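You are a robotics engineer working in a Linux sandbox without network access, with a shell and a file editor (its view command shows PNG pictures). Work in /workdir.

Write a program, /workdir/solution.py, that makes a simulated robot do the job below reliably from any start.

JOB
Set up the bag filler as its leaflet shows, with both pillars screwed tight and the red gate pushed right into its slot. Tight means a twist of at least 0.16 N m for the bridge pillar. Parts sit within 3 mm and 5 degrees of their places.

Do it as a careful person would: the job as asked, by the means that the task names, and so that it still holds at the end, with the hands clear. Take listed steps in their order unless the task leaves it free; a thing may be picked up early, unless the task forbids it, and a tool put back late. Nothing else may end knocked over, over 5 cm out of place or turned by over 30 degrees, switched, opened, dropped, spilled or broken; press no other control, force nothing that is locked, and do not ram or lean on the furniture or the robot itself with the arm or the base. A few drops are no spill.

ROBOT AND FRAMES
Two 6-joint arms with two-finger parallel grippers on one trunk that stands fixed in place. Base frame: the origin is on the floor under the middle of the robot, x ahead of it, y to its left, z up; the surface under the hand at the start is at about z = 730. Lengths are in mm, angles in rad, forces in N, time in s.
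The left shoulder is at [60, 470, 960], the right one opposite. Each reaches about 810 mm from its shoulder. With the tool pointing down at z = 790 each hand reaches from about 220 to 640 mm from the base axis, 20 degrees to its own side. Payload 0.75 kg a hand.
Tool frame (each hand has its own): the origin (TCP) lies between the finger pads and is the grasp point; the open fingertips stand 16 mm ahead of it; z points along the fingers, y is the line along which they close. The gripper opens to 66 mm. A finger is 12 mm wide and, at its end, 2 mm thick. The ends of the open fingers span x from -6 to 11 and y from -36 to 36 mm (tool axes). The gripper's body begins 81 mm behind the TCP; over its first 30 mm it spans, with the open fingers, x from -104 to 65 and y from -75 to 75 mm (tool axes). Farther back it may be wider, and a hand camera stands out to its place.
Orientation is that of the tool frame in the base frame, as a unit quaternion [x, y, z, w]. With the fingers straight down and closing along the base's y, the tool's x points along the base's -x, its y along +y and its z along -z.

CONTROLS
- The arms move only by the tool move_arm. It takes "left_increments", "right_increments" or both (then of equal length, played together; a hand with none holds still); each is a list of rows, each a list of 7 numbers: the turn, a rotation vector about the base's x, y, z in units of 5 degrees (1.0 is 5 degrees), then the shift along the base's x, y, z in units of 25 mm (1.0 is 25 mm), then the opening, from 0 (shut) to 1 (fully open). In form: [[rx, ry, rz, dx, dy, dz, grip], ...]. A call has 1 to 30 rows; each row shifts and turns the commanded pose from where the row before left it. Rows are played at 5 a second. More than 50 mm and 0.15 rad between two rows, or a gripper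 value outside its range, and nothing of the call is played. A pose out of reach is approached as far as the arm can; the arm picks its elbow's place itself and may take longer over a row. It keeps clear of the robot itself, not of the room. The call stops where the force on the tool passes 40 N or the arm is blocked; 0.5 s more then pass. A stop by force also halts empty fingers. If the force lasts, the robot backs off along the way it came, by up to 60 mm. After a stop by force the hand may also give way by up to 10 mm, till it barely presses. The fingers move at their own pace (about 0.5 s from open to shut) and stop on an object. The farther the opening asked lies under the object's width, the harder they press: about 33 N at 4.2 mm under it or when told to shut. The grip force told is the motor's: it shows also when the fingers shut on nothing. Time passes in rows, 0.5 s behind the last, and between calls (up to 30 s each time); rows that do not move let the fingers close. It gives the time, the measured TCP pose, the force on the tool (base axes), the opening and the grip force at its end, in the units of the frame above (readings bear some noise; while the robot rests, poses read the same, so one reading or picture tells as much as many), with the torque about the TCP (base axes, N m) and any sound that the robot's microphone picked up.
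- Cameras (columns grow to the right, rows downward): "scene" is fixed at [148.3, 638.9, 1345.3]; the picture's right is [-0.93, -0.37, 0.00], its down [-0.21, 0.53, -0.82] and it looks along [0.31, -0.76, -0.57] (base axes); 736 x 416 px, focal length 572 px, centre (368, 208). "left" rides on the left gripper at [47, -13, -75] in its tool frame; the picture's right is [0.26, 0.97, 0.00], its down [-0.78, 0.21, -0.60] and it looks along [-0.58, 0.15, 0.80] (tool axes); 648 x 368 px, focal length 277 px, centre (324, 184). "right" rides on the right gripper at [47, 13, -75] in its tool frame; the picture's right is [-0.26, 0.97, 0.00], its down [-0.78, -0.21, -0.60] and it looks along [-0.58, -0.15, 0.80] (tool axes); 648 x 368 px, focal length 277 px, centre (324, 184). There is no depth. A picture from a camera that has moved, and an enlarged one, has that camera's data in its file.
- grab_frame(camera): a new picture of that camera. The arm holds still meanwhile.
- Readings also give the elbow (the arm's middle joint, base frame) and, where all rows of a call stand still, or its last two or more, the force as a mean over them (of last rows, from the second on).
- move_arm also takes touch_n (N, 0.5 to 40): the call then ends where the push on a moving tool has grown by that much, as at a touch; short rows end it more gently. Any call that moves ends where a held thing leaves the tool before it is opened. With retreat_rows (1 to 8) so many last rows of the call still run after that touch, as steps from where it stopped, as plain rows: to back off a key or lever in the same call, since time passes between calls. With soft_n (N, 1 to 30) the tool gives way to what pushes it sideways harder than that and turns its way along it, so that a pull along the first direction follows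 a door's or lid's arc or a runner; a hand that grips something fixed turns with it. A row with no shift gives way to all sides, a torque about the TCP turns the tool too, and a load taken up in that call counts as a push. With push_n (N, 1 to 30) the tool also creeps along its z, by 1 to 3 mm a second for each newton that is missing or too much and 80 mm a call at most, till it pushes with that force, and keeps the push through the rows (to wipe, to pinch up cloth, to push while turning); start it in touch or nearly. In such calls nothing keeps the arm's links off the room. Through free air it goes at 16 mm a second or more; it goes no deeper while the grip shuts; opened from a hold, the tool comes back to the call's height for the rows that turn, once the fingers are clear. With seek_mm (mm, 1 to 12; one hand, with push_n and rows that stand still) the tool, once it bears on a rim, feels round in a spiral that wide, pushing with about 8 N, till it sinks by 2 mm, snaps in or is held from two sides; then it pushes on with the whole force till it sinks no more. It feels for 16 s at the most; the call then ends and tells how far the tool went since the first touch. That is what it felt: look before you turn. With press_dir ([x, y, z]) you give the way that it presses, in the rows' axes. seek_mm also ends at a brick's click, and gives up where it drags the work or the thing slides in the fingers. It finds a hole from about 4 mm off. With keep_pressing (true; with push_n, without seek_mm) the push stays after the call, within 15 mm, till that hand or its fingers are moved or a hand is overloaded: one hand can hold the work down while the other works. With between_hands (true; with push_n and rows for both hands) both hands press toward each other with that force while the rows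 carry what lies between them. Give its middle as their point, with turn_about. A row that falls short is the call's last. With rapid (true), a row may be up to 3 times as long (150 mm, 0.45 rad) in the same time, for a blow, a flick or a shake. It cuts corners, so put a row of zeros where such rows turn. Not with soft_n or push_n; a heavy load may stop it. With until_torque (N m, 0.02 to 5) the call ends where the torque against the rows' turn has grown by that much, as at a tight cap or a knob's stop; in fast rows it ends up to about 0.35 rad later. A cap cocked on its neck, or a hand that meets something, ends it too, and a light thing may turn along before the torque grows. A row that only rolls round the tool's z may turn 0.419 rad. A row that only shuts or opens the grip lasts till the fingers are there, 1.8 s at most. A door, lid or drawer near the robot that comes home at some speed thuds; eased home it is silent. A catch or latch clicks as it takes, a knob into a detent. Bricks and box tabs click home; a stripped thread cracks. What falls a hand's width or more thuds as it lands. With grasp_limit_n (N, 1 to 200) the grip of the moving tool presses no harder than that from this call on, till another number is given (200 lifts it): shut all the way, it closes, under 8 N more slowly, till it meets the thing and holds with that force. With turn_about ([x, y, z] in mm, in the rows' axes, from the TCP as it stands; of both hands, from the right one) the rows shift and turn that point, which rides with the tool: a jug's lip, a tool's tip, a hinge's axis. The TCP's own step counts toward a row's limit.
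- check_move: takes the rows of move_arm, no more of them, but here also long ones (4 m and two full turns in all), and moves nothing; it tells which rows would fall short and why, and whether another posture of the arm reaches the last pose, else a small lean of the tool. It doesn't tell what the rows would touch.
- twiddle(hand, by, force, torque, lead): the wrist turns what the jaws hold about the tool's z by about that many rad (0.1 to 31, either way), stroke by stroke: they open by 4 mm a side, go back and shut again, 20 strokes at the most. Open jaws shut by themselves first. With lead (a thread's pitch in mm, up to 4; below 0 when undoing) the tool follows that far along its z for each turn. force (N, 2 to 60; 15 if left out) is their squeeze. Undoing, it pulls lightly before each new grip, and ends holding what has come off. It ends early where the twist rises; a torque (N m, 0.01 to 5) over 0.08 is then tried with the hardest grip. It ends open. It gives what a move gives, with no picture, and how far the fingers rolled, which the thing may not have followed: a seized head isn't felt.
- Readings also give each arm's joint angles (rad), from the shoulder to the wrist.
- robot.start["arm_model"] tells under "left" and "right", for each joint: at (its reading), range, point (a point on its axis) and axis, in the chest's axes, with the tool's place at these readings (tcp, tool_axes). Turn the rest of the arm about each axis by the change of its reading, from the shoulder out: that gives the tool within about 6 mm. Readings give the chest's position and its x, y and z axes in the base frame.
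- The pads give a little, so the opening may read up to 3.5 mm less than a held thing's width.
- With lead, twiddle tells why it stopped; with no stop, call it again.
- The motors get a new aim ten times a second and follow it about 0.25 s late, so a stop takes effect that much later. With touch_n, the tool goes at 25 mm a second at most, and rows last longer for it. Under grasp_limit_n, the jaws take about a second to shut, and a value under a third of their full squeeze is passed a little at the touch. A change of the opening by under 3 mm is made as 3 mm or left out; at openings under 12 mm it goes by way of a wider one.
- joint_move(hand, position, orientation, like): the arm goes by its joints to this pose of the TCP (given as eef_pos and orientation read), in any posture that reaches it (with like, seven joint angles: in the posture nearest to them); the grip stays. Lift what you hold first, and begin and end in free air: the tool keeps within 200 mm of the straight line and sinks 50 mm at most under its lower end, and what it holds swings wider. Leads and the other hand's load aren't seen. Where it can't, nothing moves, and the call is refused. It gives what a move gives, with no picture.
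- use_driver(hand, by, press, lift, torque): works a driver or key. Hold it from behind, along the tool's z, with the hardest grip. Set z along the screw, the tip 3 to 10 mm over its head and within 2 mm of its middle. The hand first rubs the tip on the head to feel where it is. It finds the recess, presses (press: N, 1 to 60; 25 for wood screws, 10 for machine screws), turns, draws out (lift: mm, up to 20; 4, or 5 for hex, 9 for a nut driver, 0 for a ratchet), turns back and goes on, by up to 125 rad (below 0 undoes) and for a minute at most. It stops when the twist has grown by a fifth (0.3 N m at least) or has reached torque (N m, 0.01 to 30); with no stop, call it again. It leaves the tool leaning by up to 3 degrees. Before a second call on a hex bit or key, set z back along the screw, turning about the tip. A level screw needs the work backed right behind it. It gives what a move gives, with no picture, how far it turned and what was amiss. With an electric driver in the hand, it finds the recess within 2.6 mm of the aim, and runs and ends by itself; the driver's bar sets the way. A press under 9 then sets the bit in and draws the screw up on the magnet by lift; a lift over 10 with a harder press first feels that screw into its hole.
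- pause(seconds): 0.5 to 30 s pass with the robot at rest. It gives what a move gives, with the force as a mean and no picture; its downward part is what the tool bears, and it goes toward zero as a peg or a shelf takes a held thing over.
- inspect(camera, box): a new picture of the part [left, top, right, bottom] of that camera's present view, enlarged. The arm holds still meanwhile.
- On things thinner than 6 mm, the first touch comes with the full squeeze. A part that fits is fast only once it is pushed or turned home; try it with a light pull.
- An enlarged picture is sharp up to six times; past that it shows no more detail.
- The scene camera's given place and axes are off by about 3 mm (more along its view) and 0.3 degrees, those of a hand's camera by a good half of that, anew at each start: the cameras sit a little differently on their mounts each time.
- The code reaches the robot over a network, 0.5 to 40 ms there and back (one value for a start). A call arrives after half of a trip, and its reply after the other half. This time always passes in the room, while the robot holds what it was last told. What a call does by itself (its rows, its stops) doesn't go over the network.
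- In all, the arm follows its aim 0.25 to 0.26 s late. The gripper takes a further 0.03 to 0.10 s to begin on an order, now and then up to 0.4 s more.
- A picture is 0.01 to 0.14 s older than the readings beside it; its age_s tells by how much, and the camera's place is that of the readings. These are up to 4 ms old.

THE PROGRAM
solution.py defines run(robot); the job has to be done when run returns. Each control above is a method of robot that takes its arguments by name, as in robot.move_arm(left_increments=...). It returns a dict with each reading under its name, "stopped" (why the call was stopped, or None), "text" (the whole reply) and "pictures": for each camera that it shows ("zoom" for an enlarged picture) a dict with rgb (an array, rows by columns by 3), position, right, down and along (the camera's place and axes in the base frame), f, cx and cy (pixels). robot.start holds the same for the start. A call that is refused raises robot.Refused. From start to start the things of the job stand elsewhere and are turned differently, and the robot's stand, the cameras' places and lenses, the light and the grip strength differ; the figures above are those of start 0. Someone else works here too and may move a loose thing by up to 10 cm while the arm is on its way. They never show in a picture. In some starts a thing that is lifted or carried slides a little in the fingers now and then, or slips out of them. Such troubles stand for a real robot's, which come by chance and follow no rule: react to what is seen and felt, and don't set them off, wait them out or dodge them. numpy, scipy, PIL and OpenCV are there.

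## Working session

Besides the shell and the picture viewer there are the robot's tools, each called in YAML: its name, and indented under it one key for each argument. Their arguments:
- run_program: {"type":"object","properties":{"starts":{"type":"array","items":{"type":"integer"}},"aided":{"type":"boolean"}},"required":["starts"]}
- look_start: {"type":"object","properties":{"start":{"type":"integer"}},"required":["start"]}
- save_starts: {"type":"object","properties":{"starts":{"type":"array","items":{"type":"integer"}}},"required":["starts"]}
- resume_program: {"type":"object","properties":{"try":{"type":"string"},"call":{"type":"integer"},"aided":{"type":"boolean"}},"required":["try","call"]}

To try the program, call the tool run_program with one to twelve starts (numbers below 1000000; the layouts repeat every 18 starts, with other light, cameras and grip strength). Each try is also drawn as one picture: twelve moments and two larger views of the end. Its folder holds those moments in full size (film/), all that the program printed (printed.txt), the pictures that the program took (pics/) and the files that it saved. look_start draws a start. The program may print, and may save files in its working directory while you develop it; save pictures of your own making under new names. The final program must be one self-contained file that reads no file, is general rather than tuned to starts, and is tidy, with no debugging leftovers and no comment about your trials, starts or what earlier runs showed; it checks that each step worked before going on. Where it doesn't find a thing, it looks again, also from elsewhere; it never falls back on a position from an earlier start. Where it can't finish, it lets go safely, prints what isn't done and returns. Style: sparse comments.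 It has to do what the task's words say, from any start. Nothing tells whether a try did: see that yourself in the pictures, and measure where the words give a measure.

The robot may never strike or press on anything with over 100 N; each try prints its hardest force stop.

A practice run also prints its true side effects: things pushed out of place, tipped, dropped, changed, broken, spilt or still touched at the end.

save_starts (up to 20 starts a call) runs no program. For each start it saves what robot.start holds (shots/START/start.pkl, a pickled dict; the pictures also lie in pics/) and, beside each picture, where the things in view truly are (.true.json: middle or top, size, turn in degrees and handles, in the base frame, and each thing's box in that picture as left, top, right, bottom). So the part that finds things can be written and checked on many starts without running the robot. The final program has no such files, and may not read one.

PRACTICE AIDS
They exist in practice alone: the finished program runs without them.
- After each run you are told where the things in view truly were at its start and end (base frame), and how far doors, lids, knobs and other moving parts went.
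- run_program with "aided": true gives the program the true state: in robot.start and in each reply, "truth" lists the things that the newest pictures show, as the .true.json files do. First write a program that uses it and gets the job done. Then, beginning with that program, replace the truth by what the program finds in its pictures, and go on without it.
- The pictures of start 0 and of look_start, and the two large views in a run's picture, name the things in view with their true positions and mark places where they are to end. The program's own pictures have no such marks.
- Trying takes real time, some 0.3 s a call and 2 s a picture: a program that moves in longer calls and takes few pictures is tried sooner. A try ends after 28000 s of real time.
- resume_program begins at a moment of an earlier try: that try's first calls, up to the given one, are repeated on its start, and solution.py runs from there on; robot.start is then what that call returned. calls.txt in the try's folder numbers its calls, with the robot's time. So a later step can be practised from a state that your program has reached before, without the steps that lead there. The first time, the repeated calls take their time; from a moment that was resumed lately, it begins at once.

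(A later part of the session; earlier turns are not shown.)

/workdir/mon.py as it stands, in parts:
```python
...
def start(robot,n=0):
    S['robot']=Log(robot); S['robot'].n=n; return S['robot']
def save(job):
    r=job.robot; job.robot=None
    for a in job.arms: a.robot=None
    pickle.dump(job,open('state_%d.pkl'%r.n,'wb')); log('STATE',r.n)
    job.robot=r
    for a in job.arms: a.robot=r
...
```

```bash
cd /workdir && ls runs/074_start114/film; ls runs/074_start114/pics | head -40 | tr '\n' ' '; echo; head -90 runs/074_start114/calls.txt | tr '\n' ';'; echo; sed -n 280,425p job.py
```

```text
00_0s.png
01_51s.png
02_111s.png
03_186s.png
04_309s.png
05_495s.png
06_685s.png
07_898s.png
08_1115s.png
09_1380s.png
10_1713s.png
11_2015s.png
000_left.json 000_left.png 000_right.json 000_right.png 000_scene.json 000_scene.png 010_scene.json 010_scene.png 013_left.json 013_left.png 015_left.json 015_left.png 019_right.json 019_right.png 022_right.json 022_right.png 024_right.json 024_right.png 027_right.json 027_right.png 031_left.json 031_left.png 035_left.json 035_left.png 037_left.json 037_left.png 039_left.json 039_left.png 045_left.json 045_left.png 055_left.json 055_left.png 057_left.json 057_left.png 059_left.json 059_left.png 062_left.json 062_left.png 064_left.json 064_left.png 
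1 0.8 s move_arm;2 4.3 s move_arm;3 5.1 s joint_move;4 5.9 s move_arm;5 9.4 s move_arm;6 10.2 s joint_move;7 12.0 s move_arm;8 12.1 s grab_frame;9 17.8 s move_arm;10 17.9 s grab_frame;11 19.8 s move_arm;12 19.8 s grab_frame;13 24.5 s move_arm;14 29.5 s move_arm;15 29.5 s grab_frame;16 31.6 s move_arm;17 31.7 s grab_frame;18 33.5 s move_arm;19 33.6 s grab_frame;20 35.6 s move_arm;21 35.6 s grab_frame;22 51.1 s move_arm;23 55.3 s move_arm;24 55.3 s grab_frame;25 56.4 s move_arm;26 57.8 s move_arm;27 57.8 s grab_frame;28 59.3 s move_arm;29 59.3 s grab_frame;30 60.8 s move_arm;31 60.8 s grab_frame;32 61.7 s move_arm;33 62.4 s move_arm;34 63.4 s move_arm;35 65.5 s move_arm;36 65.5 s grab_frame;37 68.0 s move_arm;38 68.8 s move_arm;39 69.8 s move_arm;40 71.8 s move_arm;41 73.7 s move_arm;42 74.5 s joint_move;43 75.9 s move_arm;44 75.9 s grab_frame;45 76.9 s move_arm;46 77.0 s grab_frame;47 78.6 s move_arm;48 78.6 s grab_frame;49 83.3 s move_arm;50 83.4 s grab_frame;51 85.2 s move_arm;52 85.2 s grab_frame;53 89.6 s move_arm;54 94.0 s move_arm;55 94.0 s grab_frame;56 100.9 s move_arm;57 106.0 s move_arm;58 106.0 s grab_frame;59 111.1 s move_arm;60 116.0 s move_arm;61 116.1 s grab_frame;62 117.7 s move_arm;63 117.8 s grab_frame;64 125.7 s move_arm;65 130.8 s move_arm;66 130.9 s grab_frame;67 133.0 s move_arm;68 133.1 s grab_frame;69 137.9 s move_arm;70 142.7 s move_arm;71 142.7 s grab_frame;72 149.1 s move_arm;73 149.2 s grab_frame;74 152.8 s move_arm;75 153.6 s joint_move;76 153.6 s grab_frame;77 156.1 s move_arm;78 156.1 s grab_frame;79 162.7 s move_arm;80 162.8 s grab_frame;81 165.6 s move_arm;82 165.7 s grab_frame;83 167.4 s move_arm;84 167.4 s grab_frame;85 175.3 s move_arm;86 175.4 s grab_frame;87 177.4 s move_arm;88 177.4 s grab_frame;89 179.3 s move_arm;90 179.3 s grab_frame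;
                missing = [part for part in missing if part.T is None]
                if not missing:
                    break
        if missing:
            raise Trouble("not found: " + ", ".join(part.name for part in missing))

    def watch(self, arm, part, mm):
        """Looks at a standing part again and takes in where it is now."""
        view, before = self.look(arm), part.T
        share, count = self.fit_resting([view], part, mm)
        if share < .5 or count < 15:
            part.T = before
            raise self.lose(part, "is no longer where it was")
        moved = gap(part.T, before)
        if np.linalg.norm(moved[:3]) > 9 or np.linalg.norm(moved[3:]) > .15:
            raise Trouble("the %s has moved" % part.name)
        return view

    def notice_moves(self, view):
        for part in self.loose():
            if len(outline(*view, part, self.things())["uv"]) > 30:
                seen = Thing(part.name, part.shape, part.T)
                share, _ = fit_thing([view], seen, self.things(part), (3, 3, 1, .01, .01, .03))
                if share < .3:
                    raise self.lose(part, "is no longer where it was")

    def sits(self, part, seat):
        at = inv(self.base.T @ seat) @ part.T
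        turn = np.arccos(min(at[2, 2], 1)) if part.round else np.linalg.norm(rotvec(at[:3, :3]))
        return np.linalg.norm(at[:3, 3]) < 2.5 and turn < .07

    def confirm(self, arm, part, seat):
        """Checks by eye that a part sits at its place."""
        view, best = self.look(arm), (.5, part.T, False)
        for start, mm in ((self.base.T @ seat, 2), (part.T, 2), (part.T, 6)):
            part.T = start
            share, count = fit_thing([view], part, self.things(), np.repeat([mm, mm / 100], 3), (0, 0, LEVELS[part.name]))
            if share > best[0] and count > 15:
                best = share + .05, part.T, True
        _, part.T, seen = best
        if not seen:
            raise self.lose(part, "is not seen at its place")
        if not self.sits(part, seat):
            raise Trouble("the %s does not sit at its place" % part.name)

    # Carrying

    def vantage(self, arm, T, back=110):
        """A free pose behind T from which the hand's camera shows what is at T."""
        for up in range(0, 200, 20):
            goal = in_reach(arm, raised(T @ pose(-EZ * back), up))
            if clearance(apply(goal, hand_points(66)), self.obstacles()) > 22:
                break
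        return goal

    def grasp(self, part, stages):
        def over(height):
            return part.T @ tool @ pose(-EZ * height) if fallen(part.T) else raised(part.T @ tool, height)

        self.stages = stages
        _, arm, grip, tool, part.T, _ = stages[0]
        self.travel(arm, self.vantage(arm, over(0)))
        self.notice_moves(self.watch(arm, part, 6))
        arm.set_grip(grip.opening)
        self.travel(arm, over(LIFT))
        self.watch(arm, part, 3)
        arm.settle(over(LIFT), PAD, 2, .02, 8)
        for height, mm in ((26, 2), (0, 1)):
            self.check(arm, arm.go(over(height), 7))
            self.watch(arm, part, mm)
        arm.settle(part.T @ tool, PAD, .8, tall=2)
        arm.set_grip(0, grasp_limit_n=200)
        if not max(grip.width - 5, EMPTY) < arm.width < grip.width + 4:
            raise Trouble("the fingers missed the %s" % part.name)
        # The fingers centre the part and turn it square.
        off = gap(inv(arm.pose) @ part.T @ tool @ pose(PAD), pose(PAD)) * [1, 0, 1, 0, 1, 0]
        arm.held, arm.hold, arm.gripped = part, nudge(pose(PAD), off) @ inv(tool @ pose(PAD)), arm.width

    def lift(self, arm):
        """Lifts what has been grasped, and puts it back if it slides in the fingers."""
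        part, origin, hold = arm.held, arm.held.T, arm.hold
        self.check(arm, arm.go(raised(arm.pose, LIFT - 8), 6))
        self.look(arm)
        if np.linalg.norm(apply(inv(arm.hold), PAD) - apply(inv(hold), PAD)) > 8:
            risen = part.T[2, 3] - origin[2, 3]
            if risen > 12:
                self.set_down(arm, origin)
            else:
                self.check(arm, arm.go(raised(arm.pose, -risen), 4))
                self.release(arm)
                part.T = origin
            raise Trouble("the %s slid in the fingers" % part.name)

    def lower(self, arm, at, end, free_till, point, step=2.5):
        """Goes down along at(height) toward end till the hand is held back, steering a point while it is free."""
        reached, lag = -arm.miss(at(0), point)[2], 0.0
        for _ in range(int((reached - end) / step * 1.5) + 4):
            if reached <= end or lag > 4.2:
                break
            dq = arm.joints_for(at(reached - step)) - arm.joints_for(at(reached))
            if reached > free_till:
                dq += .5 * arm.trim(arm.miss(at(reached), point), point)
            self.check(arm, arm.step(dq, learn=False))
            before, reached = reached, -arm.miss(at(0), point)[2]
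            lag = .8 * lag + step - (before - reached)
        return reached

    def put(self, arm, seat, depth, enough):
        """Lowers the held part to a pose in the base's frame, of which the last depth is a close fit."""
        def at(height):
            return pose((*offset, height)) @ self.base.T @ seat @ inv(arm.hold)

        def foot():
            return apply(arm.hold, (0, 0, 0))

        offset = 0, 0
        self.travel(arm, at(max(depth + 22, LIFT - 10)))
        self.look(arm)
        for offset in OFFSETS:
            self.check(arm, arm.go(at(depth + 14), 6))
            arm.settle(at(depth + 14), foot(), 1.5, .012, 5)
            self.lower(arm, at, depth + 8, 0, foot())
            self.look(arm)
            # Pressing down makes the hand slide outward, and a loosely fitting part with it.
            self.lower(arm, at, 1 if arm.held in (self.hopper, self.cover) else -6, depth + .5, foot())
            self.look(arm)
            if -arm.miss(at(0), foot())[2] < enough:
                return
            arm.relax()
        raise Trouble("the %s does not go in" % arm.held.name)

    def release(self, arm):
        arm.relax()
        part, arm.held = arm.held, None
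        part.T = arm.pose @ arm.hold
        if part is self.gate and self.gate_depth() > 4:
            part.T = self.gate_at(min(self.gate_depth(), SLOT_DEPTH))
        arm.set_grip(self.stages[0].grip.opening)
        self.check(arm, arm.go(in_reach(arm, raised(arm.pose, LIFT - 5), REACH + 6), 8))

    def set_down(self, arm, T):
        part = arm.held
        self.put(arm, inv(self.base.T) @ T, 12 * (part.name in ("hopper", "pillar")), 3.5)
        self.release(arm)
        part.T = T
        self.watch(arm, part, 4)
```

```bash
cd /workdir && python3 - <<'E'
from PIL import Image, ImageDraw
import glob,os
d='runs/074_start114/'
fs=[d+'pics/000_scene.png',d+'film/01_51s.png',d+'film/02_111s.png']+[d+'pics/%s.png'%n for n in ('013_left','031_left','035_left','037_left','039_left','045_left','055_left','057_left','059_left')]
W,H=520,296
im=Image.new('RGB',(W*3,H*4))
for i,f in enumerate(fs):
    a=Image.open(f).convert('RGB').resize((W,H)); ImageDraw.Draw(a).text((4,4),os.path.basename(f),fill=(255,0,0)); im.paste(a,(i%3*W,i//3*H))
im.save('tmp/m114.png')
E
ls runs/074_start114/pics | grep png | head -24 | tr '\n' ' '
```

```text
000_left.png 000_right.png 000_scene.png 010_scene.png 013_left.png 015_left.png 019_right.png 022_right.png 024_right.png 027_right.png 031_left.png 035_left.png 037_left.png 039_left.png 045_left.png 055_left.png 057_left.png 059_left.png 062_left.png 064_left.png 068_right.png 072_left.png 076_right.png 079_right.png 
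```

View /workdir/tmp/m114.png

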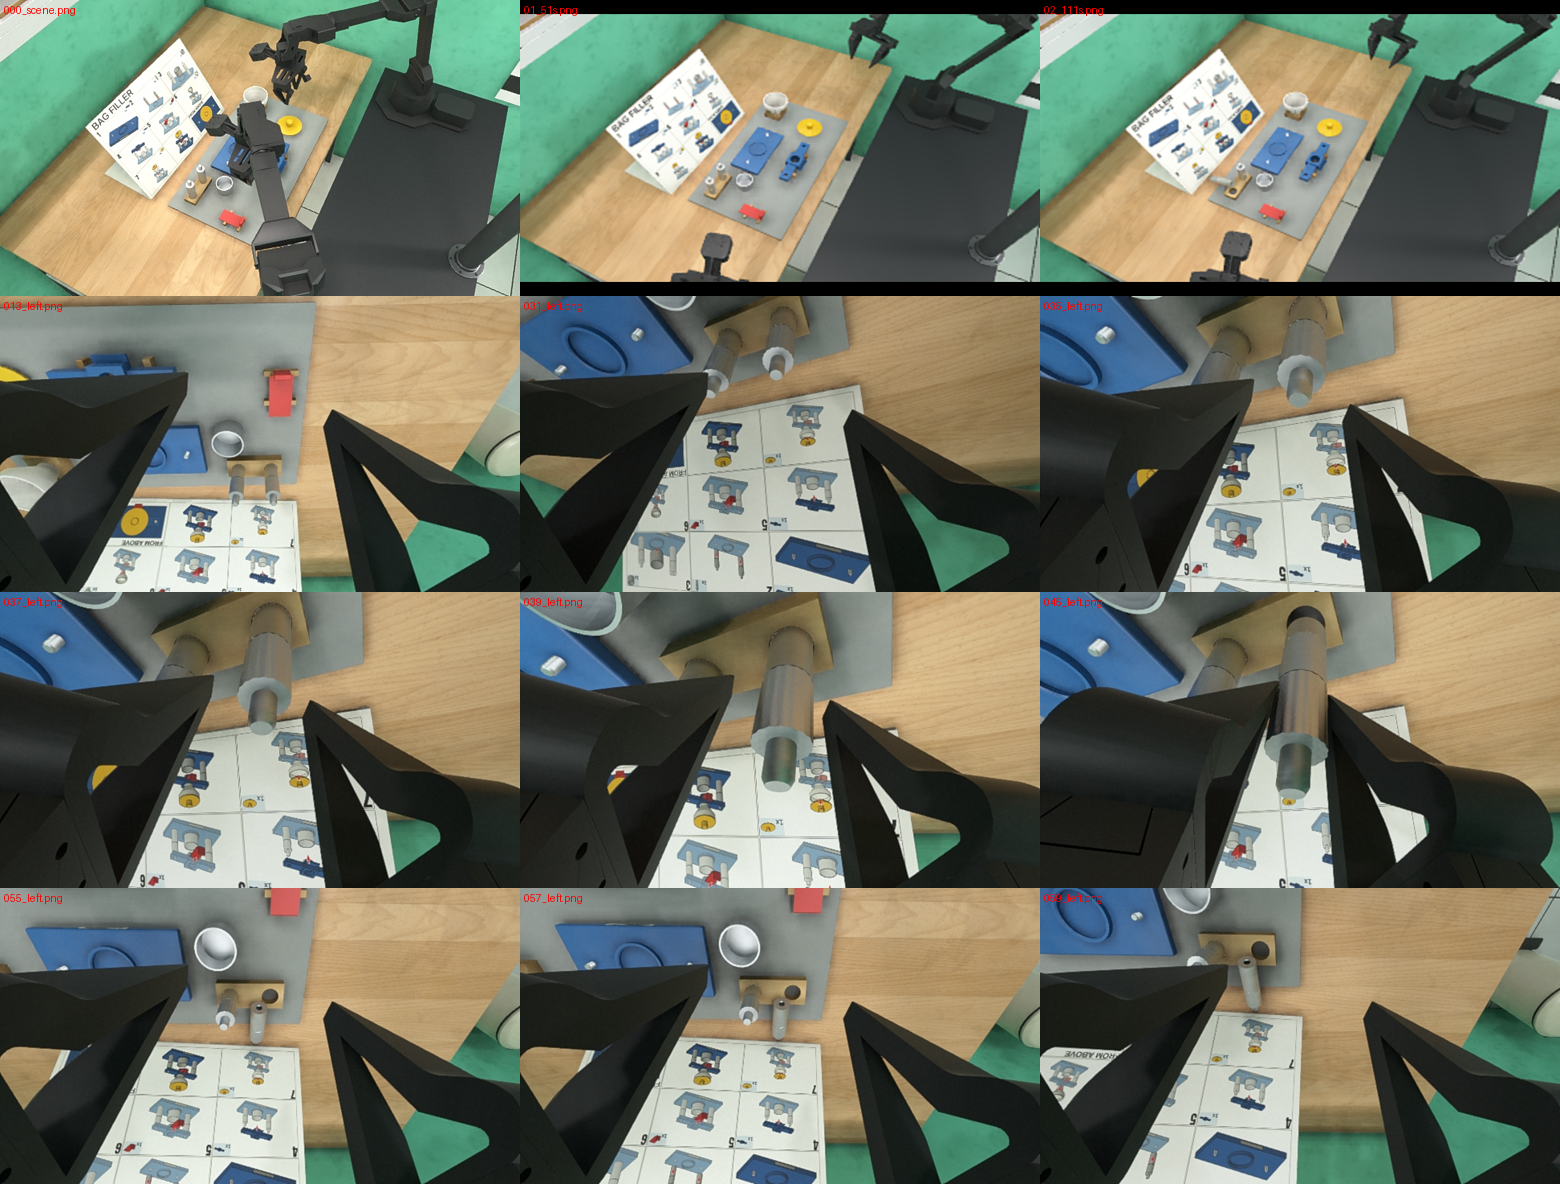

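```bash
cd /workdir && cat > tmp/peek.py <<'E'
def run(robot):
    print(robot.start["text"][:900])
    print(robot.start["stopped"])
E
cp tmp/peek.py solution.py; ls tmp/*.py | tr '\n' ' '; echo; ls runs | sed 's/_start.*//' | uniq -c | tail -22 | tr '\n' ';'; grep -n "lying\|fallen" plan.py vis.py arm.py job.py
```

```text
tmp/arm_v0.py tmp/arm_v10.py tmp/arm_v5.py tmp/arm_v6.py tmp/built_v1.py tmp/built_v2.py tmp/built_v3.py tmp/d1.py tmp/final_v3.py tmp/final_v4.py tmp/job_v1.py tmp/job_v10.py tmp/job_v11.py tmp/job_v4.py tmp/job_v5.py tmp/job_v6.py tmp/job_v7.py tmp/job_v8.py tmp/job_v9.py tmp/job_x.py tmp/peek.py tmp/plan_v10.py tmp/plan_v7.py tmp/plan_v9.py tmp/plan_x.py tmp/sol_gate_trials.py tmp/vis_v10.py tmp/vis_v7.py tmp/vis_v9.py tmp/vis_x.py 
      1 054;      1 055;      2 056;     12 057;     12 058;     12 059;      8 060;      8 061;     12 062;     12 063;      8 064;      6 065;      6 066;     12 067;     12 068;      4 069;      4 070;     12 071;      1 072;     12 073;     12 074;      1 r015;plan.py:91:        lean = ((tilt - fallen(start) * tip_of(start) / 2) / .42) ** 2
vis.py:440:def fallen(T):
vis.py:444:def likely_places(views, thing, floor, others, count, lying=False, step=2.0):
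vis.py:446:    level, rest = LYING if lying else (LEVELS[thing.name], np.eye(4))
vis.py:447:    colour, disc = thing.shape[0].colour, thing.round and not lying
vis.py:471:    yaws = [0.0] if disc else np.radians(np.arange(-90, 270 if lying else 90, 7.5))
job.py:246:            for T in likely_places(views, part, BOARD_TOP, others, 12, lying=True):
job.py:337:            return part.T @ tool @ pose(-EZ * height) if fallen(part.T) else raised(part.T @ tool, height)
```

resume_program:
  try: "074_start114"
  call: 37
  aided: true

```text
start 114: the program ran to its end; ended at 68 s after 0 calls; force stops 0; side effects: none; picture: runs/075_start114/film.png
truly, at the start (base frame, mm): catch cup middle [478.0, 44.0, 758.0], turned -121.0 degrees; hopper bridge middle [370.0, -100.0, 760.0], turned -90.0 degrees; slide gate middle [406.0, 128.0, 763.0], turned -90.0 degrees; button hopper middle [540.0, -290.0, 782.0], turned -90.0 degrees; hopper cover middle [400.0, -273.0, 754.0], turned 113.0 degrees; bridge pillar middle [550.0, 115.0, 788.0], turned -90.0 degrees; bridge pillar middle [550.0, 55.0, 788.0], turned -90.0 degrees; filler board middle [450.0, -100.0, 744.0], turned -90.0 degrees; filler base middle [510.0, -100.0, 753.0], turned -90.0 degrees; bag filler leaflet middle [751.0, -40.0, 863.0], turned -93.0 degrees
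truly, at the end (base frame, mm): catch cup middle [478.0, 44.0, 758.0], turned -121.0 degrees; hopper bridge middle [370.0, -100.0, 760.0], turned -90.0 degrees; slide gate middle [405.0, 128.0, 763.0], turned -90.0 degrees; button hopper middle [540.0, -290.0, 782.0], turned -90.0 degrees; hopper cover middle [400.0, -273.0, 754.0], turned 113.0 degrees; bridge pillar middle [606.0, 96.0, 753.0], turned -145.0 degrees; bridge pillar middle [550.0, 55.0, 788.0], turned -90.0 degrees; filler base middle [510.0, -100.0, 753.0], turned -90.0 degrees; filler board middle [450.0, -100.0, 744.0], turned -90.0 degrees; bag filler leaflet middle [751.0, -40.0, 863.0], turned -93.0 degrees
t: 68.0
left_eef_pos: [508.5, 83.3, 869.5]
left_orientation: [0.335, 0.928, -0.05, 0.153]
left_force: [-0.9, 1.0, -0.1]
left_moment: [0.1, -0.02, 0.0]
left_grip_width: 0.0
left_gripper_force: 23.5
left_joint angles: [0.717, 0.717, 0.0, 1.152, -0.021, 0.949, 0.033]
left_elbow: [242.1, 310.9, 1147.0]
right_eef_pos: [298.6, -413.6, 1006.8]
right_orientation: [-0.582, 0.786, 0.118, 0.171]
right_force: [2.6, -1.5, 0.3]
right_moment: [-0.03, 0.21, 0.09]
right_grip_width: 66.0
right_gripper_force: 0.2
right_joint angles: [-0.094, -0.459, 0.0, 2.251, 0.426, 1.272, -1.48]
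right_elbow: [-19.0, -462.1, 1255.0]
left joints allow a turn about the tool's z of: [2.967, -2.967]
chest position: [-0.0, 0.1, 959.8]
chest axes: [[1.0, 0.0, 0.0], [0.0, 1.0, 0.0], [0.0, 0.0, 1.0]]
stopped in row 6 (left hand): the held thing left the tool; the commanded pose is now the measured one
stopped in row 6 (left hand): the held thing left the tool; the commanded pose is now the measured one
```

```bash
cd /workdir && cp tmp/final_v4.py solution.py && cat plan.py
```

```text
from arm import *
from collections import namedtuple
from functools import lru_cache

PAD = np.array([2.0, 0.0, 8.0])
LIFT = 45.0
Grip = namedtuple("Grip", "point heading width opening")
Stage = namedtuple("Stage", "cost arm grip tool pick place")
GRIPS = dict(pillar=[Grip((0, 0, 62), 0, 24, 44)],
             cup=[Grip((0, 0, 28), 0, 51, 66)] + [Grip((0, side * 24.4, 31), 0, 2, 16) for side in (-1, 1)],
             bridge=[Grip((0, 0, 34), side * np.pi / 2, 46, 64) for side in (-1, 1)],
             gate=[Grip((-33.4, 0, 16), 0, 24, 42)],
             hopper=[Grip((0, side * 40.5, 62), 0, 3, 20) for side in (-1, 1)], cover=[Grip((0, 0, 24), 0, 23, 44)])
HAND = [Box(None, (-33, -76, -108), (33, 76, -79)), Box(None, (-12, -76, -79), (18, 76, -71)), Box(None, (33, -28, -100), (66, 28, -70)),
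        Box(None, (-112, -28, -150), (-33, 28, -92)), Box(None, (-42, -35, -235), (42, 35, -108))]


def grid(lo, hi, step):
    axes = [np.linspace(a, b, int((b - a) / step) + 2) for a, b in zip(lo, hi)]
    return np.stack(np.meshgrid(*axes), -1).reshape(-1, len(axes))


@lru_cache(None)
def hand_points(opening):
    points = [P[box.distance(P) > -.1] for box, step in zip(HAND, (11, 9, 11, 16, 24)) for P in [grid(box.lo, box.hi, step)]]
    for z in np.r_[np.arange(-80, -10, 10), np.arange(-14, 17, 6)]:
        lo = np.interp(z, (-62, -44, 0, 16), (-33, -28, -7, -6)), 0
        hi = np.interp(z, (-52, -44, 16), (31, 23, 11)), np.interp(z, (-66, -44, -18, 16), (27, 22, 17, 3))
        P = np.insert(grid(lo, hi, 12), 2, z, axis=1) + EY * opening / 2
        points += [P, P * [1, -1, 1]]
    return np.vstack(points)


@lru_cache(None)
def part_points(name):
    P = grid((-46, -86, 0), (46, 86, 100), 5)
    return P[np.abs(Thing(name, SHAPES[name], np.eye(4)).distance(P)) < 1.8][::2]


def clearance(P, things):
    P = P[P[:, 2] < BOARD_TOP + 290]
    best = 50.0
    for thing in things:
        near = P if thing.name not in LEVELS else P[np.linalg.norm(P - thing.T[:3, 3] - EZ * 35, axis=1) < 125 + best]
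        if len(near):
            best = min(best, thing.distance(near).min())
    return best


def tool_on(grip, tilt):
    """The tool's pose in the frame of the part that it grips."""
    return pose(grip.point, aim(grip.heading, tilt)) @ pose(-PAD)


def raised(T, by):
    return pose(EZ * by) @ T


def strain(arm, T):
    """How awkward a pose, and the way straight up from it, is for an arm; inf if out of reach."""
    T = nudge(T, -arm.offset)
    stretch = np.linalg.norm(raised(T, LIFT)[:3, 3] - T[:3, 2] * arm.hand - arm.shoulder)
    q = arm.joints(T) if stretch < REACH else None
    if q is None or q[4] < .4 or (q < arm.limits[:, 0] + .2).any() or (q > arm.limits[:, 1] - .2).any():
        return np.inf
    return (max(stretch - 545, 0) / 30) ** 2 + .5 * q[3] ** 2 + .15 * q[5] ** 2


def crowding(T, opening, things):
    room = min(clearance(apply(raised(T, by), hand_points(opening)), things) for by in (0, LIFT * .6))
    return (max(11 - room, 0) / 5) ** 2 if room > 3.5 else np.inf


def best_turn(arm, T, thing, grip, tool, things, bound):
    """The easiest way for an arm to be at a part; round ones can be taken from any side."""
    options = [T @ flat(0, 0, 0, a) for a in (np.radians(np.arange(0, 360, 12)) if thing.round else [0])]
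    best = bound, None
    for cost, k in sorted((strain(arm, option @ tool), k) for k, option in enumerate(options)):
        if cost >= best[0]:
            break
        cost += crowding(options[k] @ tool, grip.opening, things)
        if cost < best[0]:
            best = cost, options[k]
    return best


def plan_stage(arms, thing, start, end, things, bound=14.0):
    """The best arm and grip to carry a part from one pose to another without letting go."""
    best = Stage(bound, *[None] * 5)
    for tilt in np.radians(np.arange(0, 43, 6)):
        lean = ((tilt - fallen(start) * tip_of(start) / 2) / .42) ** 2
        for arm in arms:
            for grip in GRIPS[thing.name]:
                tool = tool_on(grip, tilt)
                first, place = best_turn(arm, end, thing, grip, tool, things, best.cost - lean)
                if place is not None:
                    second, pick = best_turn(arm, start, thing, grip, tool, things, best.cost - lean - first)
                    if pick is not None:
                        best = Stage(lean + first + second, arm, grip, tool, pick, place)
    return best if best.arm else None


def free_spots(thing, board, things):
    """Poses in which a part can be set down on the board."""
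    if thing.name == "bridge":
        return [board.T @ flat(-75, 0, 2)]
    if thing.name == "hopper":
        return [board.T @ flat(90, -190, 8)]
    outline_ = part_points(thing.name)[::3] * [1, 1, 0] + EZ * 19
    spots = [board.T @ flat(x, y, 0) for x, y in grid((-115, -225), (115, 225), 20)]
    return [T for T in spots if clearance(apply(T, outline_), things) > 18.5]


def plan_move(arms, thing, end, board, things):
    """One stage, or two with the part set down between them."""
    direct = plan_stage(arms, thing, thing.T, end, things)
    best = (direct.cost, [direct]) if direct else (24.0, None)
    if best[0] > 5:
        spots = sorted(free_spots(thing, board, things),
                       key=lambda T: max(np.linalg.norm((T[:3, 3] - arm.shoulder)[:2]) for arm in arms))
        tried = []
        for spot in spots:
            if len(tried) < 8 and all(np.linalg.norm(spot[:3, 3] - other) > 35 for other in tried):
                tried.append(spot[:3, 3])
                second = plan_stage(arms, thing, spot, end, things, best[0] - 4)
                first = second and plan_stage(arms, thing, thing.T, spot, things, best[0] - 4 - second.cost)
                if first:
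                    best = first.cost + second.cost + 4, [first, second]
    return best


def plan_strokes(arms, seat, things):
    """The arm, the lean and the range of headings with which to screw a pillar down."""
    grip, best = GRIPS["pillar"][0], (np.inf,)
    for tilt in np.radians(np.arange(0, 43, 4)):
        tool = tool_on(grip, tilt)
        for arm in arms:
            outward = np.arctan2(*(seat[:3, 3] - arm.shoulder)[1::-1]) - yaw_of(seat)
            headings = outward + np.radians(np.arange(85, -86, -10))
            poses = [seat @ flat(0, 0, 0, a) @ tool for a in headings]
            if (tilt / .3) ** 2 >= best[0]:
                continue
            costs = [strain(arm, T) for T in poses]
            costs = [c + crowding(T, 40, things) if c < np.inf else c for c, T in zip(costs, poses)]
            for i in range(len(poses)):
                for j in range(i + 4, len(poses)):
                    sweep = headings[i] - headings[j]
                    cost = (tilt / .3) ** 2 + max(costs[i:j + 1]) + 4 / sweep + sweep * np.sin(tilt)
                    if cost < best[0]:
                        best = cost, arm, tool, headings[i], sweep
    if len(best) == 1:
        raise Trouble("no arm can turn the pillar")
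    return best[1:]


def in_reach(arm, T, reach=REACH - 6):
    """The pose, drawn in toward the shoulder if it has to be."""
    w = T[:3, 3] - arm.offset[:3] - rot(-arm.offset[3:]) @ T[:3, 2] * arm.hand - arm.shoulder
    spare = np.sqrt(max(reach ** 2 - w[2] ** 2, 1)) / np.hypot(*w[:2]) - 1
    return pose(w * [1, 1, 0] * min(spare, 0)) @ T


def plan_route(arm, goal, things):
    """Joint angles up, across and down to a pose, as low as leaves room."""
    start = arm.pose
    points = hand_points(int(arm.width))
    if arm.held:
        points = np.vstack([points, apply(arm.hold, part_points(arm.held.name))])
    ends = [(T[:3, 3], clearance(apply(T, points), things)) for T in (start, goal)]
    best = -np.inf, None
    for z in min(start[2, 3], goal[2, 3]) + np.arange(0, 300, 25):
        corners = [start] + [in_reach(arm, raised(T, z - T[2, 3])) if z > T[2, 3] + 1 else T for T in (start, goal)] + [goal]
        qs, poses = [], []
        for k, (A, B) in enumerate(zip(corners, corners[1:])):
            if k == 1:
                qa, qb = arm.joints_for(A), arm.joints_for(B)
                n = int(max(np.linalg.norm(A[:3, 3] - B[:3, 3]) / 22, np.abs(qb - qa).max() / .11)) + 1
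                leg = [qa + (qb - qa) * (1 - np.cos(np.pi * (i + 1) / (n + 1))) / (1 - np.cos(np.pi * n / (n + 1))) for i in range(n)]
            else:
                leg = [arm.joints_for(T) for T in between(A, B, 16)] if A is not B else []
            qs += leg
        poses = [nudge(arm.forward(q), arm.error(q)) for q in qs]
        spare = min(clearance(apply(T, points), things)
                    - min(18, *(room - 2 + .1 * np.linalg.norm(T[:3, 3] - at) for at, room in ends)) for T in poses)
        if spare > best[0] + .5:
            best = spare, qs
        if spare >= 0:
            break
    if best[0] < -10:
        raise Trouble("the %s arm has no free way" % arm.side)
    return best[1]
```

```bash
cd /workdir && cat full.py | head -120; cat br.sh; cat arm.py
```

```text
import sys; sys.path.insert(0,'/workdir')
from mon import *
def run(robot):
    try: J.run(start(robot))
    except: log(traceback.format_exc())
    class R: robot=S['robot']
    truth(R); log('END')
#!/bin/bash
# brief view of runs: br.sh 032
for d in /workdir/runs/$1*; do [ -f $d/mon.txt ] || continue; echo "=== $(basename $d) $(tail -1 $d/mon.txt | cut -c1-5)"; grep -E "${2:-STROKES|TIGHTEN|confirm|!!|PICK|\*\*|RECOVER|Not done}" $d/mon.txt | grep -v 'r=f(' | sed 's/  */ /g' | cut -c1-${3:-150}; done
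from vis import *
from scipy.linalg import block_diag

DOWN = np.diag([-1.0, 1.0, -1.0])
FULL_OPEN, EMPTY, REACH = 66.0, .25, 592.0
RIPPLE = np.repeat([.25, .0012], 3)


def aim(azimuth, tilt, roll=0.0):
    """Fingers leaning out from straight down toward an azimuth; the camera rides on the low side."""
    return rot(EZ * azimuth) @ rot(-EY * tilt) @ DOWN @ rot(EZ * roll)


def between(A, B, mm=20.0, rad=.1, about=(0, 0, 0)):
    """Poses from A (left out) to B, along which the given point of the tool goes straight."""
    A, B = A @ pose(about), B @ pose(about)
    d = gap(B, A)
    n = int(max(np.linalg.norm(d[:3]) / mm, np.linalg.norm(d[3:]) / rad)) + 1
    return [nudge(A, d * (k + 1) / n) @ pose(-np.asarray(about, float)) for k in range(n)]


class Trouble(Exception):
    pass


class Arm:
    """One arm, steered by the pose its hand truly has, which its own camera teaches it."""

    def __init__(self, robot, side):
        self.robot, self.side = robot, side
        self.sign = 1 if side == "left" else -1
        start, model = robot.start, robot.start["arm_model"][side]
        points = np.array(model["point"])
        self.shoulder = points[1] + start["chest position"]
        self.upper, self.fore = np.linalg.norm(points[3] - points[1]), np.linalg.norm(points[5] - points[3])
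        self.hand = np.linalg.norm(model["tcp"] - points[5])
        self.crook = np.arcsin(np.hypot(*(points[3] - points[1])[:2]) / self.upper) * np.sign(
            (points[3] - points[1])[:2] @ (points[5] - points[1])[:2]) - model["at"][1]
        self.mirror = np.array([-self.sign, 1, 1, -self.sign, 1, -self.sign])
        self.limits = np.array(model["range"])[[0, 1, 3, 4, 5, 6]]
        self.read(start)
        self.lens = Picture(start["pictures"][side])
        self.mount = inv(self.told) @ self.lens.told
        self.calibrated = False
        self.bias, self.way, self.going, self.calls = np.zeros(6), np.zeros(6), np.zeros(6), 0
        self.order = self.forward(self.q + self.friction(self.q)[0])
        self.grip = min(self.width / FULL_OPEN, 1.0)
        self.sights, self.trend, self.ripples, self.epoch = [], None, None, 0
        self.offset = np.zeros(6)
        self.held = self.hold = self.gripped = None

    def chain(self, q):
        R0 = rot(EZ * q[0])
        R1 = R0 @ rot(EY * (q[1] + q[2]))
        R2 = R1 @ rot(EZ * q[3])
        R = R2 @ rot(EY * q[4]) @ rot(EZ * q[5])
        elbow = self.shoulder + R0 @ rot(EY * (q[1] + self.crook))[:, 2] * self.upper
        wrist = elbow + R1[:, 2] * self.fore
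        axes = np.array([EZ, R0[:, 1], R0[:, 1], R1[:, 2], R2[:, 1], R[:, 2]])
        return pose(wrist + R[:, 2] * self.hand, R), axes, np.array([self.shoulder] * 2 + [elbow] + [wrist] * 3)

    def forward(self, q):
        return self.chain(q)[0]

    def jacobian(self, q):
        T, axes, points = self.chain(q)
        return np.vstack([np.cross(axes, T[:3, 3] - points).T, axes.T])

    def joints(self, T, reach=605.0):
        """Joint angles with the elbow up and the wrist bent down, or None."""
        w = T[:3, 3] - T[:3, 2] * self.hand - self.shoulder
        d = np.linalg.norm(w)
        if not 200 < d < reach:
            return None
        d = min(d, self.upper + self.fore - .05)
        lift = np.arctan2(np.hypot(*w[:2]), w[2]) - np.arccos((self.upper ** 2 + d * d - self.fore ** 2) / (2 * self.upper * d))
        bend = np.pi - np.arccos((self.upper ** 2 + self.fore ** 2 - d * d) / (2 * self.upper * self.fore))
        waist = np.arctan2(w[1], w[0])
        M = (rot(EZ * waist) @ rot(EY * (lift + bend))).T @ T[:3, :3]
        return np.array([waist, lift - self.crook, bend + self.crook,
                         np.arctan2(M[1, 2], M[0, 2]), np.arccos(np.clip(M[2, 2], -1, 1)), np.arctan2(M[2, 1], -M[2, 0])])

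    def friction(self, q):
        """By how much each joint hangs behind its order, and the dead band around that."""
        out = self.upper * np.sin(q[1] + self.crook) + self.fore * np.sin(q[1] + q[2])
        return np.array([0, -.041 * out, -7, 0, 0, 0]) / 1e3, np.array([1.8, .029 * out, 6.5, 2.8, 2.8, 2.5]) / 1e3

    def read(self, reply):
        self.told = pose(reply[self.side + "_eef_pos"], Rotation.from_quat(reply[self.side + "_orientation"]).as_matrix())
        q = self.joints(self.told)
        self.q = np.array(reply[self.side + "_joint angles"])[[0, 1, 3, 4, 5, 6]] * self.mirror if q is None else q
        self.width, self.squeeze = reply[self.side + "_grip_width"], reply[self.side + "_gripper_force"]
        self.force, self.moment = np.array(reply[self.side + "_force"]), np.array(reply[self.side + "_moment"])

    def traits(self, q):
        T, J = self.forward(q), self.jacobian(q)
        own = np.kron(np.eye(2), T[:3, :3])
        swivel = np.r_[np.cross(EZ, T[:3, 3] - EX * 450), EZ]
        return np.c_[J * .02, own * [1, 1, 1, .03, .03, .03], np.diag([6, 6, 3, .003, .003, .003]), swivel * .015,
                     (J * J[2] / 500)[:, 1:5] * .01]

    def nearness(self, q, epoch):
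        qs, epochs = (np.array([s[k] for s in self.sights]) for k in ("q", "epoch"))
        return np.exp(-(((qs - q) / [.3, .3, .4, .6, .6, 1]) ** 2).sum(1) / 2) * (1 + 2 * (epochs == epoch))

    def learn(self, true, information):
        """Takes in the pose that the hand was seen to have."""
        noise = np.linalg.inv(information + np.diag([1e-3] * 3 + [10.0] * 3)) + np.diag([.12] * 3 + [.0006] * 3) ** 2
        sight = dict(q=self.q, epoch=self.epoch, traits=self.traits(self.q), error=gap(true, self.told), noise=noise)
        self.sights = self.sights[:4] + self.sights[4:][-55:] + [sight]
        F = np.vstack([s["traits"] for s in self.sights])
        K = F @ F.T + np.kron([self.nearness(s["q"], s["epoch"]) for s in self.sights], np.diag(RIPPLE ** 2))
        weights = np.linalg.solve(K + block_diag(*(s["noise"] for s in self.sights)), np.concatenate([s["error"] for s in self.sights]))
        self.trend, self.ripples = F.T @ weights, weights.reshape(-1, 6) * RIPPLE ** 2
        self.offset = np.mean([s["error"] for s in self.sights], axis=0)

    def error(self, q):
        """How far the hand truly is from where these joint angles put it."""
        return self.traits(q) @ self.trend + self.nearness(q, self.epoch) @ self.ripples if self.sights else np.zeros(6)

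    @property
    def pose(self):
        return nudge(self.told, self.error(self.q))

    @property
    def slipped(self):
        return self.held is not None and self.width < max(self.gripped - 3, EMPTY)

    def joints_for(self, T):
        q = self.joints(T, 604) if self.joints(T, 604) is not None else self.q
        for _ in range(2):
            q = self.joints(nudge(T, -self.error(q)), 604)
            if q is None:
                raise Trouble("a pose is out of the %s arm's reach" % self.side)
        return q

    def play(self, orders, grips=None, **options):
        """Sends the arm through these ordered poses."""
        grips = [self.grip] * len(orders) if grips is None else grips
        rows, last = [], self.order
        for T, grip in zip(orders, grips):
            for step in between(last, T, 48, .145):
                d = gap(step, last)
                rows.append((step, [*(d[3:] / np.radians(5)), *(d[:3] / 25), grip]))
                last = step
        for k in range(0, len(rows), 30):
            part = rows[k:k + 30]
            reply = self.robot.move_arm(**{self.side + "_increments": [[float(v) for v in r[1]] for r in part]}, **options)
            self.read(reply)
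            self.calls, self.going = self.calls + 1, np.zeros(6)
            self.order, self.grip = part[-1][0], part[-1][1][6]
            if reply["stopped"]:
                self.order, self.way = self.told, np.zeros(6)
                break
        return reply

    def order_for(self, q, way):
        hang, band = self.friction(q)
        return self.forward(q + hang + self.bias + way * band)

    def trace(self, qs, start=None):
        """Orders that lead each joint along its angles, with the dead band taken up ahead of it."""
        last = self.q if start is None else start
        orders = []
        for q in qs:
            way = np.clip(self.way + (q - last) / .001, -1, 1)
            if not orders and np.abs(way - self.way)[1:3].max() > .7:
                orders.append(self.order_for(last, way * .8))
            orders.append(self.order_for(q, way))
            self.way, last = way, q
        return orders

    def follow(self, path, free=True, **options):
        return self.run([self.joints_for(T) for T in path], free, **options)

    def run(self, qs, free=True, **options):
        before = self.q
        reply = self.play(self.trace(qs), **options)
        if free and not reply["stopped"]:
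            moved = (np.abs(self.q - before) > .003) & (np.abs(self.way) > .9)
            self.bias += np.where(moved, .5 * np.clip(qs[-1] - self.q, -.02, .02), 0)
        return reply

    def miss(self, T, point):
        return gap(T @ pose(point), self.pose @ pose(point))

    def jacobian_at(self, point):
        J = self.jacobian(self.q)
        J[:3] += np.cross(J[3:].T, self.told[:3, :3] @ point).T
        return J

    def trim(self, miss, point):
        """A joint step that takes up a small miss of a point of the tool and leaves the sticky elbow alone."""
        scale = np.array([1, 1, 1, 50, 50, 70])
        A = self.jacobian_at(point) * scale[:, None]
        return np.linalg.solve(A.T @ A + np.diag([350, 400, 1e5, 40, 40, 20]) ** 2, A.T @ (miss * scale))

    def step(self, dq, learn=True):
        """Orders the joints on by dq, and takes up the dead band of those that are not yet under way."""
        hang, band = self.friction(self.q)
        before, ordered = self.q, self.joints(self.order, 700)
        way = np.sign(dq) * (np.abs(dq) > [.0008, .002, .002, .0008, .0008, .0008])
        slack = np.clip((self.q + hang + self.bias + way * band * .8 - ordered) * way, 0, 2 * band) * (way != self.going)
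        reply = self.play([self.forward(ordered + dq + way * slack)])
        if not reply["stopped"]:
            self.way = np.where(way, way, self.way)
            self.going = np.sign(self.q - before) * (np.abs(self.q - before) > .001)
            moved = learn & ((self.q - before) * way > .003)
            self.bias += np.where(moved, .3 * (self.joints(self.order, 700) - self.q - hang - self.bias - way * band), 0)
        return reply

    def lead(self, A, B, frame, point, steer, may_rise=False):
        """A step from A to B, outward, that takes up the given shares of the miss in a frame's x, y, z, roll and yaw.
        The shoulder and the elbow jerk when they turn round, so they keep their way."""
        axes = np.kron(np.eye(2), frame[:3, :3].T)[[0, 1, 2, 3, 5]] * np.c_[[.3, 1, 1, 50, 40]]
        J, ahead = self.jacobian_at(point), gap(B @ pose(point), A @ pose(point))
        bend = np.clip(np.linalg.solve(J, ahead)[2], -.04, 0)
        wanted = axes @ (ahead - J[:, 2] * bend) + axes @ self.miss(A, point) * steer
        for free in ([0, 1, 3, 4, 5], [0, 3, 4, 5]):
            dq = np.eye(6)[2] * bend
            dq[free] = np.linalg.lstsq(axes @ J[:, free], wanted, rcond=None)[0]
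            if dq[1] >= 0 or may_rise:
                return self.step(dq, learn=False)

    def settle(self, T, point, mm=.6, rad=.014, tall=3.0, tries=9):
        """Small corrections till a point of the tool is over its place; gives the miss."""
        for k in range(tries + 1):
            miss = self.miss(T, point)
            rough = abs(miss[2]) > tall or np.linalg.norm(miss[3:]) > rad or np.hypot(*miss[:2]) > 3
            if k == tries or not (rough or np.hypot(*miss[:2]) > mm):
                return miss
            self.step(.8 * (self.joints_for(T) - self.q if rough else self.trim(miss * [1, 1, 0, 1, 1, 1], point)))

    def relax(self):
        """Takes the strain out of the joints without moving them."""
        self.way = np.zeros(6)
        self.play([self.order_for(self.q, self.way)])

    def go(self, T, mm=20.0, rad=.1):
        return self.follow(between(self.pose, T, mm, rad))

    def set_grip(self, width, **options):
        self.epoch += 1
        return self.play([self.order], [float(np.clip(width / FULL_OPEN, 0, 1))], **options)

    def sync(self):
        """Makes the robot's ordered pose known again. In free air only."""
        quat = Rotation.from_matrix(self.order[:3, :3]).as_quat()
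        like = np.insert(self.q * self.mirror, 2, 0)
        self.read(self.robot.joint_move(hand=self.side, position=self.order[:3, 3].tolist(), orientation=quat.tolist(), like=like.tolist()))
        self.bias, self.calls = np.zeros(6), 0

    def picture(self, box=None):
        data = (self.robot.grab_frame(camera=self.side)["pictures"][self.side] if box is None
                else self.robot.inspect(camera=self.side, box=box)["pictures"]["zoom"])
        pic = Picture(data)
        if not self.calibrated:
            mount = fit_mount(pic, self.mount, self.width)
            if mount is not None:
                self.mount, self.calibrated = mount, True
        mask_fingers(pic, self.mount, self.width)
        return pic
```

```bash
cd /workdir && cat > tmp/peek.py <<'E'
def run(robot):
    s=robot.start
    print(s["left_eef_pos"],s["left_orientation"],s["left_grip_width"],s["left_gripper_force"])
    def show(r):
        t=r.get("truth")
        print([x for x in (t if isinstance(t,list) else t.get("things",t)) if "pillar" in str(x)[:80]])
    r=robot.grab_frame(camera="scene"); show(r)
    for k in range(4):
        r=robot.pause(seconds=1); print(r["t"],r["left_grip_width"],r["stopped"])
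    r=robot.grab_frame(camera="scene"); show(r)
E
cp tmp/peek.py solution.py; cat mon.py | head -80
```

```text
"""Development monitor: wraps the job's methods to log what they do."""
import sys,time,traceback,functools
from dev import *
import job as J, vis as V, arm as A, plan as P
from job import *
from geo import draw,savem
def deg(d): return np.r_[d[:3],np.degrees(d[3:])]
LOG=open('mon.txt','w'); S=dict(n=0,depth=0,robot=None)
def log(*a):
    print('%4d'%(S['robot'].n if S['robot'] else 0),' '*S['depth']+' '.join(('%.2f'%x if isinstance(x,(float,np.floating)) else str(x)) for x in a),file=LOG,flush=True)
def wrap(obj,name,after=None,before=None):
    f=getattr(obj,name)
    @functools.wraps(f)
    def g(*a,**k):
        st=before(*a,**k) if before else None
        S['depth']+=1
        try: r=f(*a,**k)
        except Exception as e:
            if not hasattr(e,'told'): e.told=1; log('!!',name,type(e).__name__,e)
            raise
        finally: S['depth']-=1
        if after: after(st,r,*a,**k)
        return r
    setattr(obj,name,g)
def truth(job,names=None):
    r=job.robot.grab_frame(camera='scene'); tr=r.get('truth')
    if tr is None: return
    tr=tr['things'] if isinstance(tr,dict) else tr
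    log('TRUTH',' | '.join('%s %s y%d t%d z%d'%(t['name'].split()[-1],[int(c) for c in t['centre'][:2]],t['yaw']+90,t['tilt'],t['foot_top_z'][0]) for t in tr if (names is None or t['name'].split()[-1] in names) and 'leaflet' not in t['name']))
fits=[]
wrap(J,'fit_camera',lambda st,r,*a,**k: fits.append('cam %.2f/%d'%r[2:]))
wrap(J,'fit_thing',lambda st,r,*a,**k: fits.append('%s %.2f/%d'%(a[1].name,*r)))
def take():
    s=' '.join(fits[-10:]); fits.clear(); return s
def look_b(job,arm,*a,**k): fits.clear(); return arm.pose,arm.hold,job.base.T
def look_a(st,r,job,arm,*a,**k):
    S['n']+=1; cv2.imwrite('o%03d.jpg'%S['n'],draw(r[0],r[1],job.things())[...,::-1])
    pickle.dump(dict(rgb=r[0].rgb.astype(np.uint8),f=r[0].f,centre=r[0].centre,blocked=np.packbits(r[0].blocked),cam=r[1],mount=arm.mount,hold=arm.hold,first=arm.first_hold,held=arm.held and arm.held.name,width=arm.width,things=[(t.name,t.T) for t in job.things()]),open('l%03d.pkl'%S['n'],'wb'))
    for p,c in S.pop('side',[]): cv2.imwrite('s%03d.jpg'%S['n'],draw(p,c,job.things())[...,::-1])
    if arm.held is job.gate and job.bridge in job.mounted: log('NOSE',nose(job),'true',tnose(job.robot.last.get('truth',[])))
    log('look',S['n'],arm.side[0],arm.pose[:3,3].round(1),'surp',deg(gap(arm.pose,st[0])),'base',deg(gap(job.base.T,st[2]))[[0,1,5]],take(),*(['hold',deg(gap(arm.hold@pose(apply(inv(arm.first_hold),PAD)),arm.first_hold@pose(apply(inv(arm.first_hold),PAD))))] if arm.held else []))
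wrap(Job,'look',look_a,look_b)
wrap(Job,'watch',lambda st,r,job,arm,part,*a,**k: log('watch',part.name,part.T[:3,3],'moved',deg(gap(part.T,st)),take()),lambda job,arm,part,*a,**k: part.T)
wrap(Job,'spot',lambda st,r,job,views,part,*a,**k: log('spot',part.name,None if part.T is None else (part.T[:3,3],round(np.degrees(yaw_of(part.T)))),take()))
wrap(Job,'find_board',lambda st,r,job: log('board',job.board.T[:3,3],np.degrees(yaw_of(job.board.T)),take()))
wrap(Arm,'settle',lambda st,r,arm,*a,**k: log('settle',S['robot'].n-st,deg(r)),lambda *a,**k:S['robot'].n)
wrap(Arm,'set_grip',lambda st,r,arm,w,**k: log('grip',w,arm.width,arm.squeeze,'shift',deg(gap(arm.pose,st))),lambda arm,*a,**k:arm.pose)
def play_a(st,r,arm,*a,**k):
    if r['stopped'] or r.get('sound'): log('** stopped',r['stopped'],'sound',r.get('sound'))
wrap(Arm,'play',play_a)
wrap(Job,'lower',lambda st,r,job,arm,at,a,*c,**k: log('lower',S['robot'].n-st,'to',a,'reached',r,'off',deg(gap(arm.pose,at(r))),'F',arm.force),lambda *a,**k:S['robot'].n)
tws=[]
wrap(Job,'twist',lambda st,r,job,arm: tws.append(r))
wrap(Job,'tighten',lambda st,r,job,arm,*a: (log('TIGHTEN',r,np.array(tws)),tws.clear()))
wrap(Job,'pillar_height',lambda st,r,*a: log('height',r))
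def conf_a(st,r,job,arm,part,seat,*a,**k): log('confirm',part.name,deg(gap(part.T,job.base.T@seat)),take()); truth(job,('base',part.name))
wrap(Job,'confirm',conf_a)
def stg(s): return '%s t%d w%d az%d>%d to %s cost %.1f'%(s.arm.side,round(np.degrees(np.arccos(np.clip(-s.tool[2,2],-1,1)))),s.grip.width,np.degrees(yaw_of(s.pick)+s.grip.heading),np.degrees(yaw_of(s.place)+s.grip.heading),s.place[:3,3].round(),s.cost)
def grasp_a(st,r,job,part,stages): job.busy.first_hold=job.busy.hold
wrap(Job,'grasp',grasp_a,lambda job,part,s: log('PICK',part.name,len(s),stg(s[0])))
Arm.first_hold=None
def rec_b(job,afresh): log('RECOVER',afresh); truth(job)
wrap(Job,'recover',None,rec_b)
wrap(Job,'notice_moves',lambda st,r,*a: log('others',take()))
def side_a(st,r,job,part): S['side']=r; fits.append('SIDE%d'%len(r))
wrap(Job,'side_views',side_a)
def tnose(tr):
    g=[t for t in tr if 'gate' in t['name']]; b=[t for t in tr if t['name']=='filler base']
    if not g or not b: return None
    g=g[0]; b=b[0]
    G=pose(g['centre'],rot(EZ*np.radians(g['yaw']+90))@rot(EY*np.radians(g['tilt'])))@pose((.5,0,-12))
    return np.r_[apply(inv(flat(*b['centre'][:2],821,np.radians(b['yaw']+90)))@G,NOSE)-MOUTH,g['tilt'],g['yaw']-b['yaw']].round(1)
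def nose(job):
    G=inv(job.bridge.T)@job.gate.T; return np.r_[apply(G,NOSE)-MOUTH,np.degrees(rotvec(G[:3,:3]))].round(1)
wrap(Job,'lip_misplaced',lambda st,r,*a: r and log('** lip flipped'))
def carry_on(robot,folder,n):
    try:
        job=restore(robot,folder,n)
        for step in job.steps()[len(job.mounted)+1:]: job.attempt(*step[1:])
        print('all done')
```

resume_program:
  try: "074_start114"
  call: 36
  aided: true

```text
start 114: the program ran to its end; ended at 72 s after 6 calls; force stops 0; side effects: filler pillar0 is still touched; picture: runs/076_start114/film.png
truly, at the start (base frame, mm): catch cup middle [478.0, 44.0, 758.0], turned -121.0 degrees; hopper bridge middle [370.0, -100.0, 760.0], turned -90.0 degrees; slide gate middle [406.0, 128.0, 763.0], turned -90.0 degrees; button hopper middle [540.0, -290.0, 782.0], turned -90.0 degrees; hopper cover middle [400.0, -273.0, 754.0], turned 113.0 degrees; bridge pillar middle [550.0, 115.0, 788.0], turned -90.0 degrees; bridge pillar middle [550.0, 55.0, 788.0], turned -90.0 degrees; filler board middle [450.0, -100.0, 744.0], turned -90.0 degrees; filler base middle [510.0, -100.0, 753.0], turned -90.0 degrees; bag filler leaflet middle [751.0, -40.0, 863.0], turned -93.0 degrees
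truly, at the end (base frame, mm): catch cup middle [478.0, 44.0, 758.0], turned -121.0 degrees; hopper bridge middle [370.0, -100.0, 760.0], turned -90.0 degrees; slide gate middle [405.0, 128.0, 763.0], turned -90.0 degrees; button hopper middle [540.0, -290.0, 782.0], turned -90.0 degrees; hopper cover middle [400.0, -273.0, 754.0], turned 113.0 degrees; bridge pillar middle [550.0, 116.0, 825.0], turned -90.0 degrees; bridge pillar middle [550.0, 55.0, 788.0], turned -90.0 degrees; filler base middle [510.0, -100.0, 753.0], turned -90.0 degrees; bag filler leaflet middle [751.0, -40.0, 863.0], turned -93.0 degrees; filler board middle [450.0, -100.0, 744.0], turned -90.0 degrees
[545.6, 114.4, 843.3] [0.3, 0.94, -0.043, 0.154] 22.8 32.4
[{'name': 'bridge pillar', 'centre': [549.0, 117.0, 822.0], 'size': [24.0, 24.0, 99.0], 'yaw': -90.0, 'tilt': 0, 'foot_top_z': [773.0, 872.0]}, {'name': 'bridge pillar', 'centre': [550.0, 55.0, 788.0], 'size': [24.0, 24.0, 99.0], 'yaw': -90.0, 'tilt': 0, 'foot_top_z': [739.0, 838.0]}]
67.2 22.8 None
68.7 22.8 None
70.2 22.8 None
71.8 22.8 None
[{'name': 'bridge pillar', 'centre': [550.0, 116.0, 825.0], 'size': [24.0, 24.0, 99.0], 'yaw': -90.0, 'tilt': 1, 'foot_top_z': [776.0, 875.0]}, {'name': 'bridge pillar', 'centre': [550.0, 55.0, 788.0], 'size': [24.0, 24.0, 99.0], 'yaw': -90.0, 'tilt': 0, 'foot_top_z': [739.0, 838.0]}]
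```

```bash
cd /workdir && cp tmp/final_v4.py solution.py; grep -l "left the tool\|has left the hand\|slipped\|slid in" runs/0[4-7]*/mon.txt | wc -l; ls runs/0[4-7]*/mon.txt | wc -l; for d in runs/05[789]* runs/06[0-37]*; do [ -f $d/mon.txt ] && grep -E "has left the hand|slipped|slid in" $d/mon.txt | sed 's/  */ /g' | cut -c1-110 | sed "s|^|$(basename $d) |" | head -2; done | head -50
```

```text
19
178
058_start41  96 !! lift Trouble the pillar slid in the fingers
058_start41  135 !! lift Trouble the pillar slid in the fingers
062_start63  182 !! lift Trouble the pillar slid in the fingers
062_start68  37 !! lift Trouble the pillar slid in the fingers
063_start74  61 !! lift Trouble the pillar slid in the fingers
```

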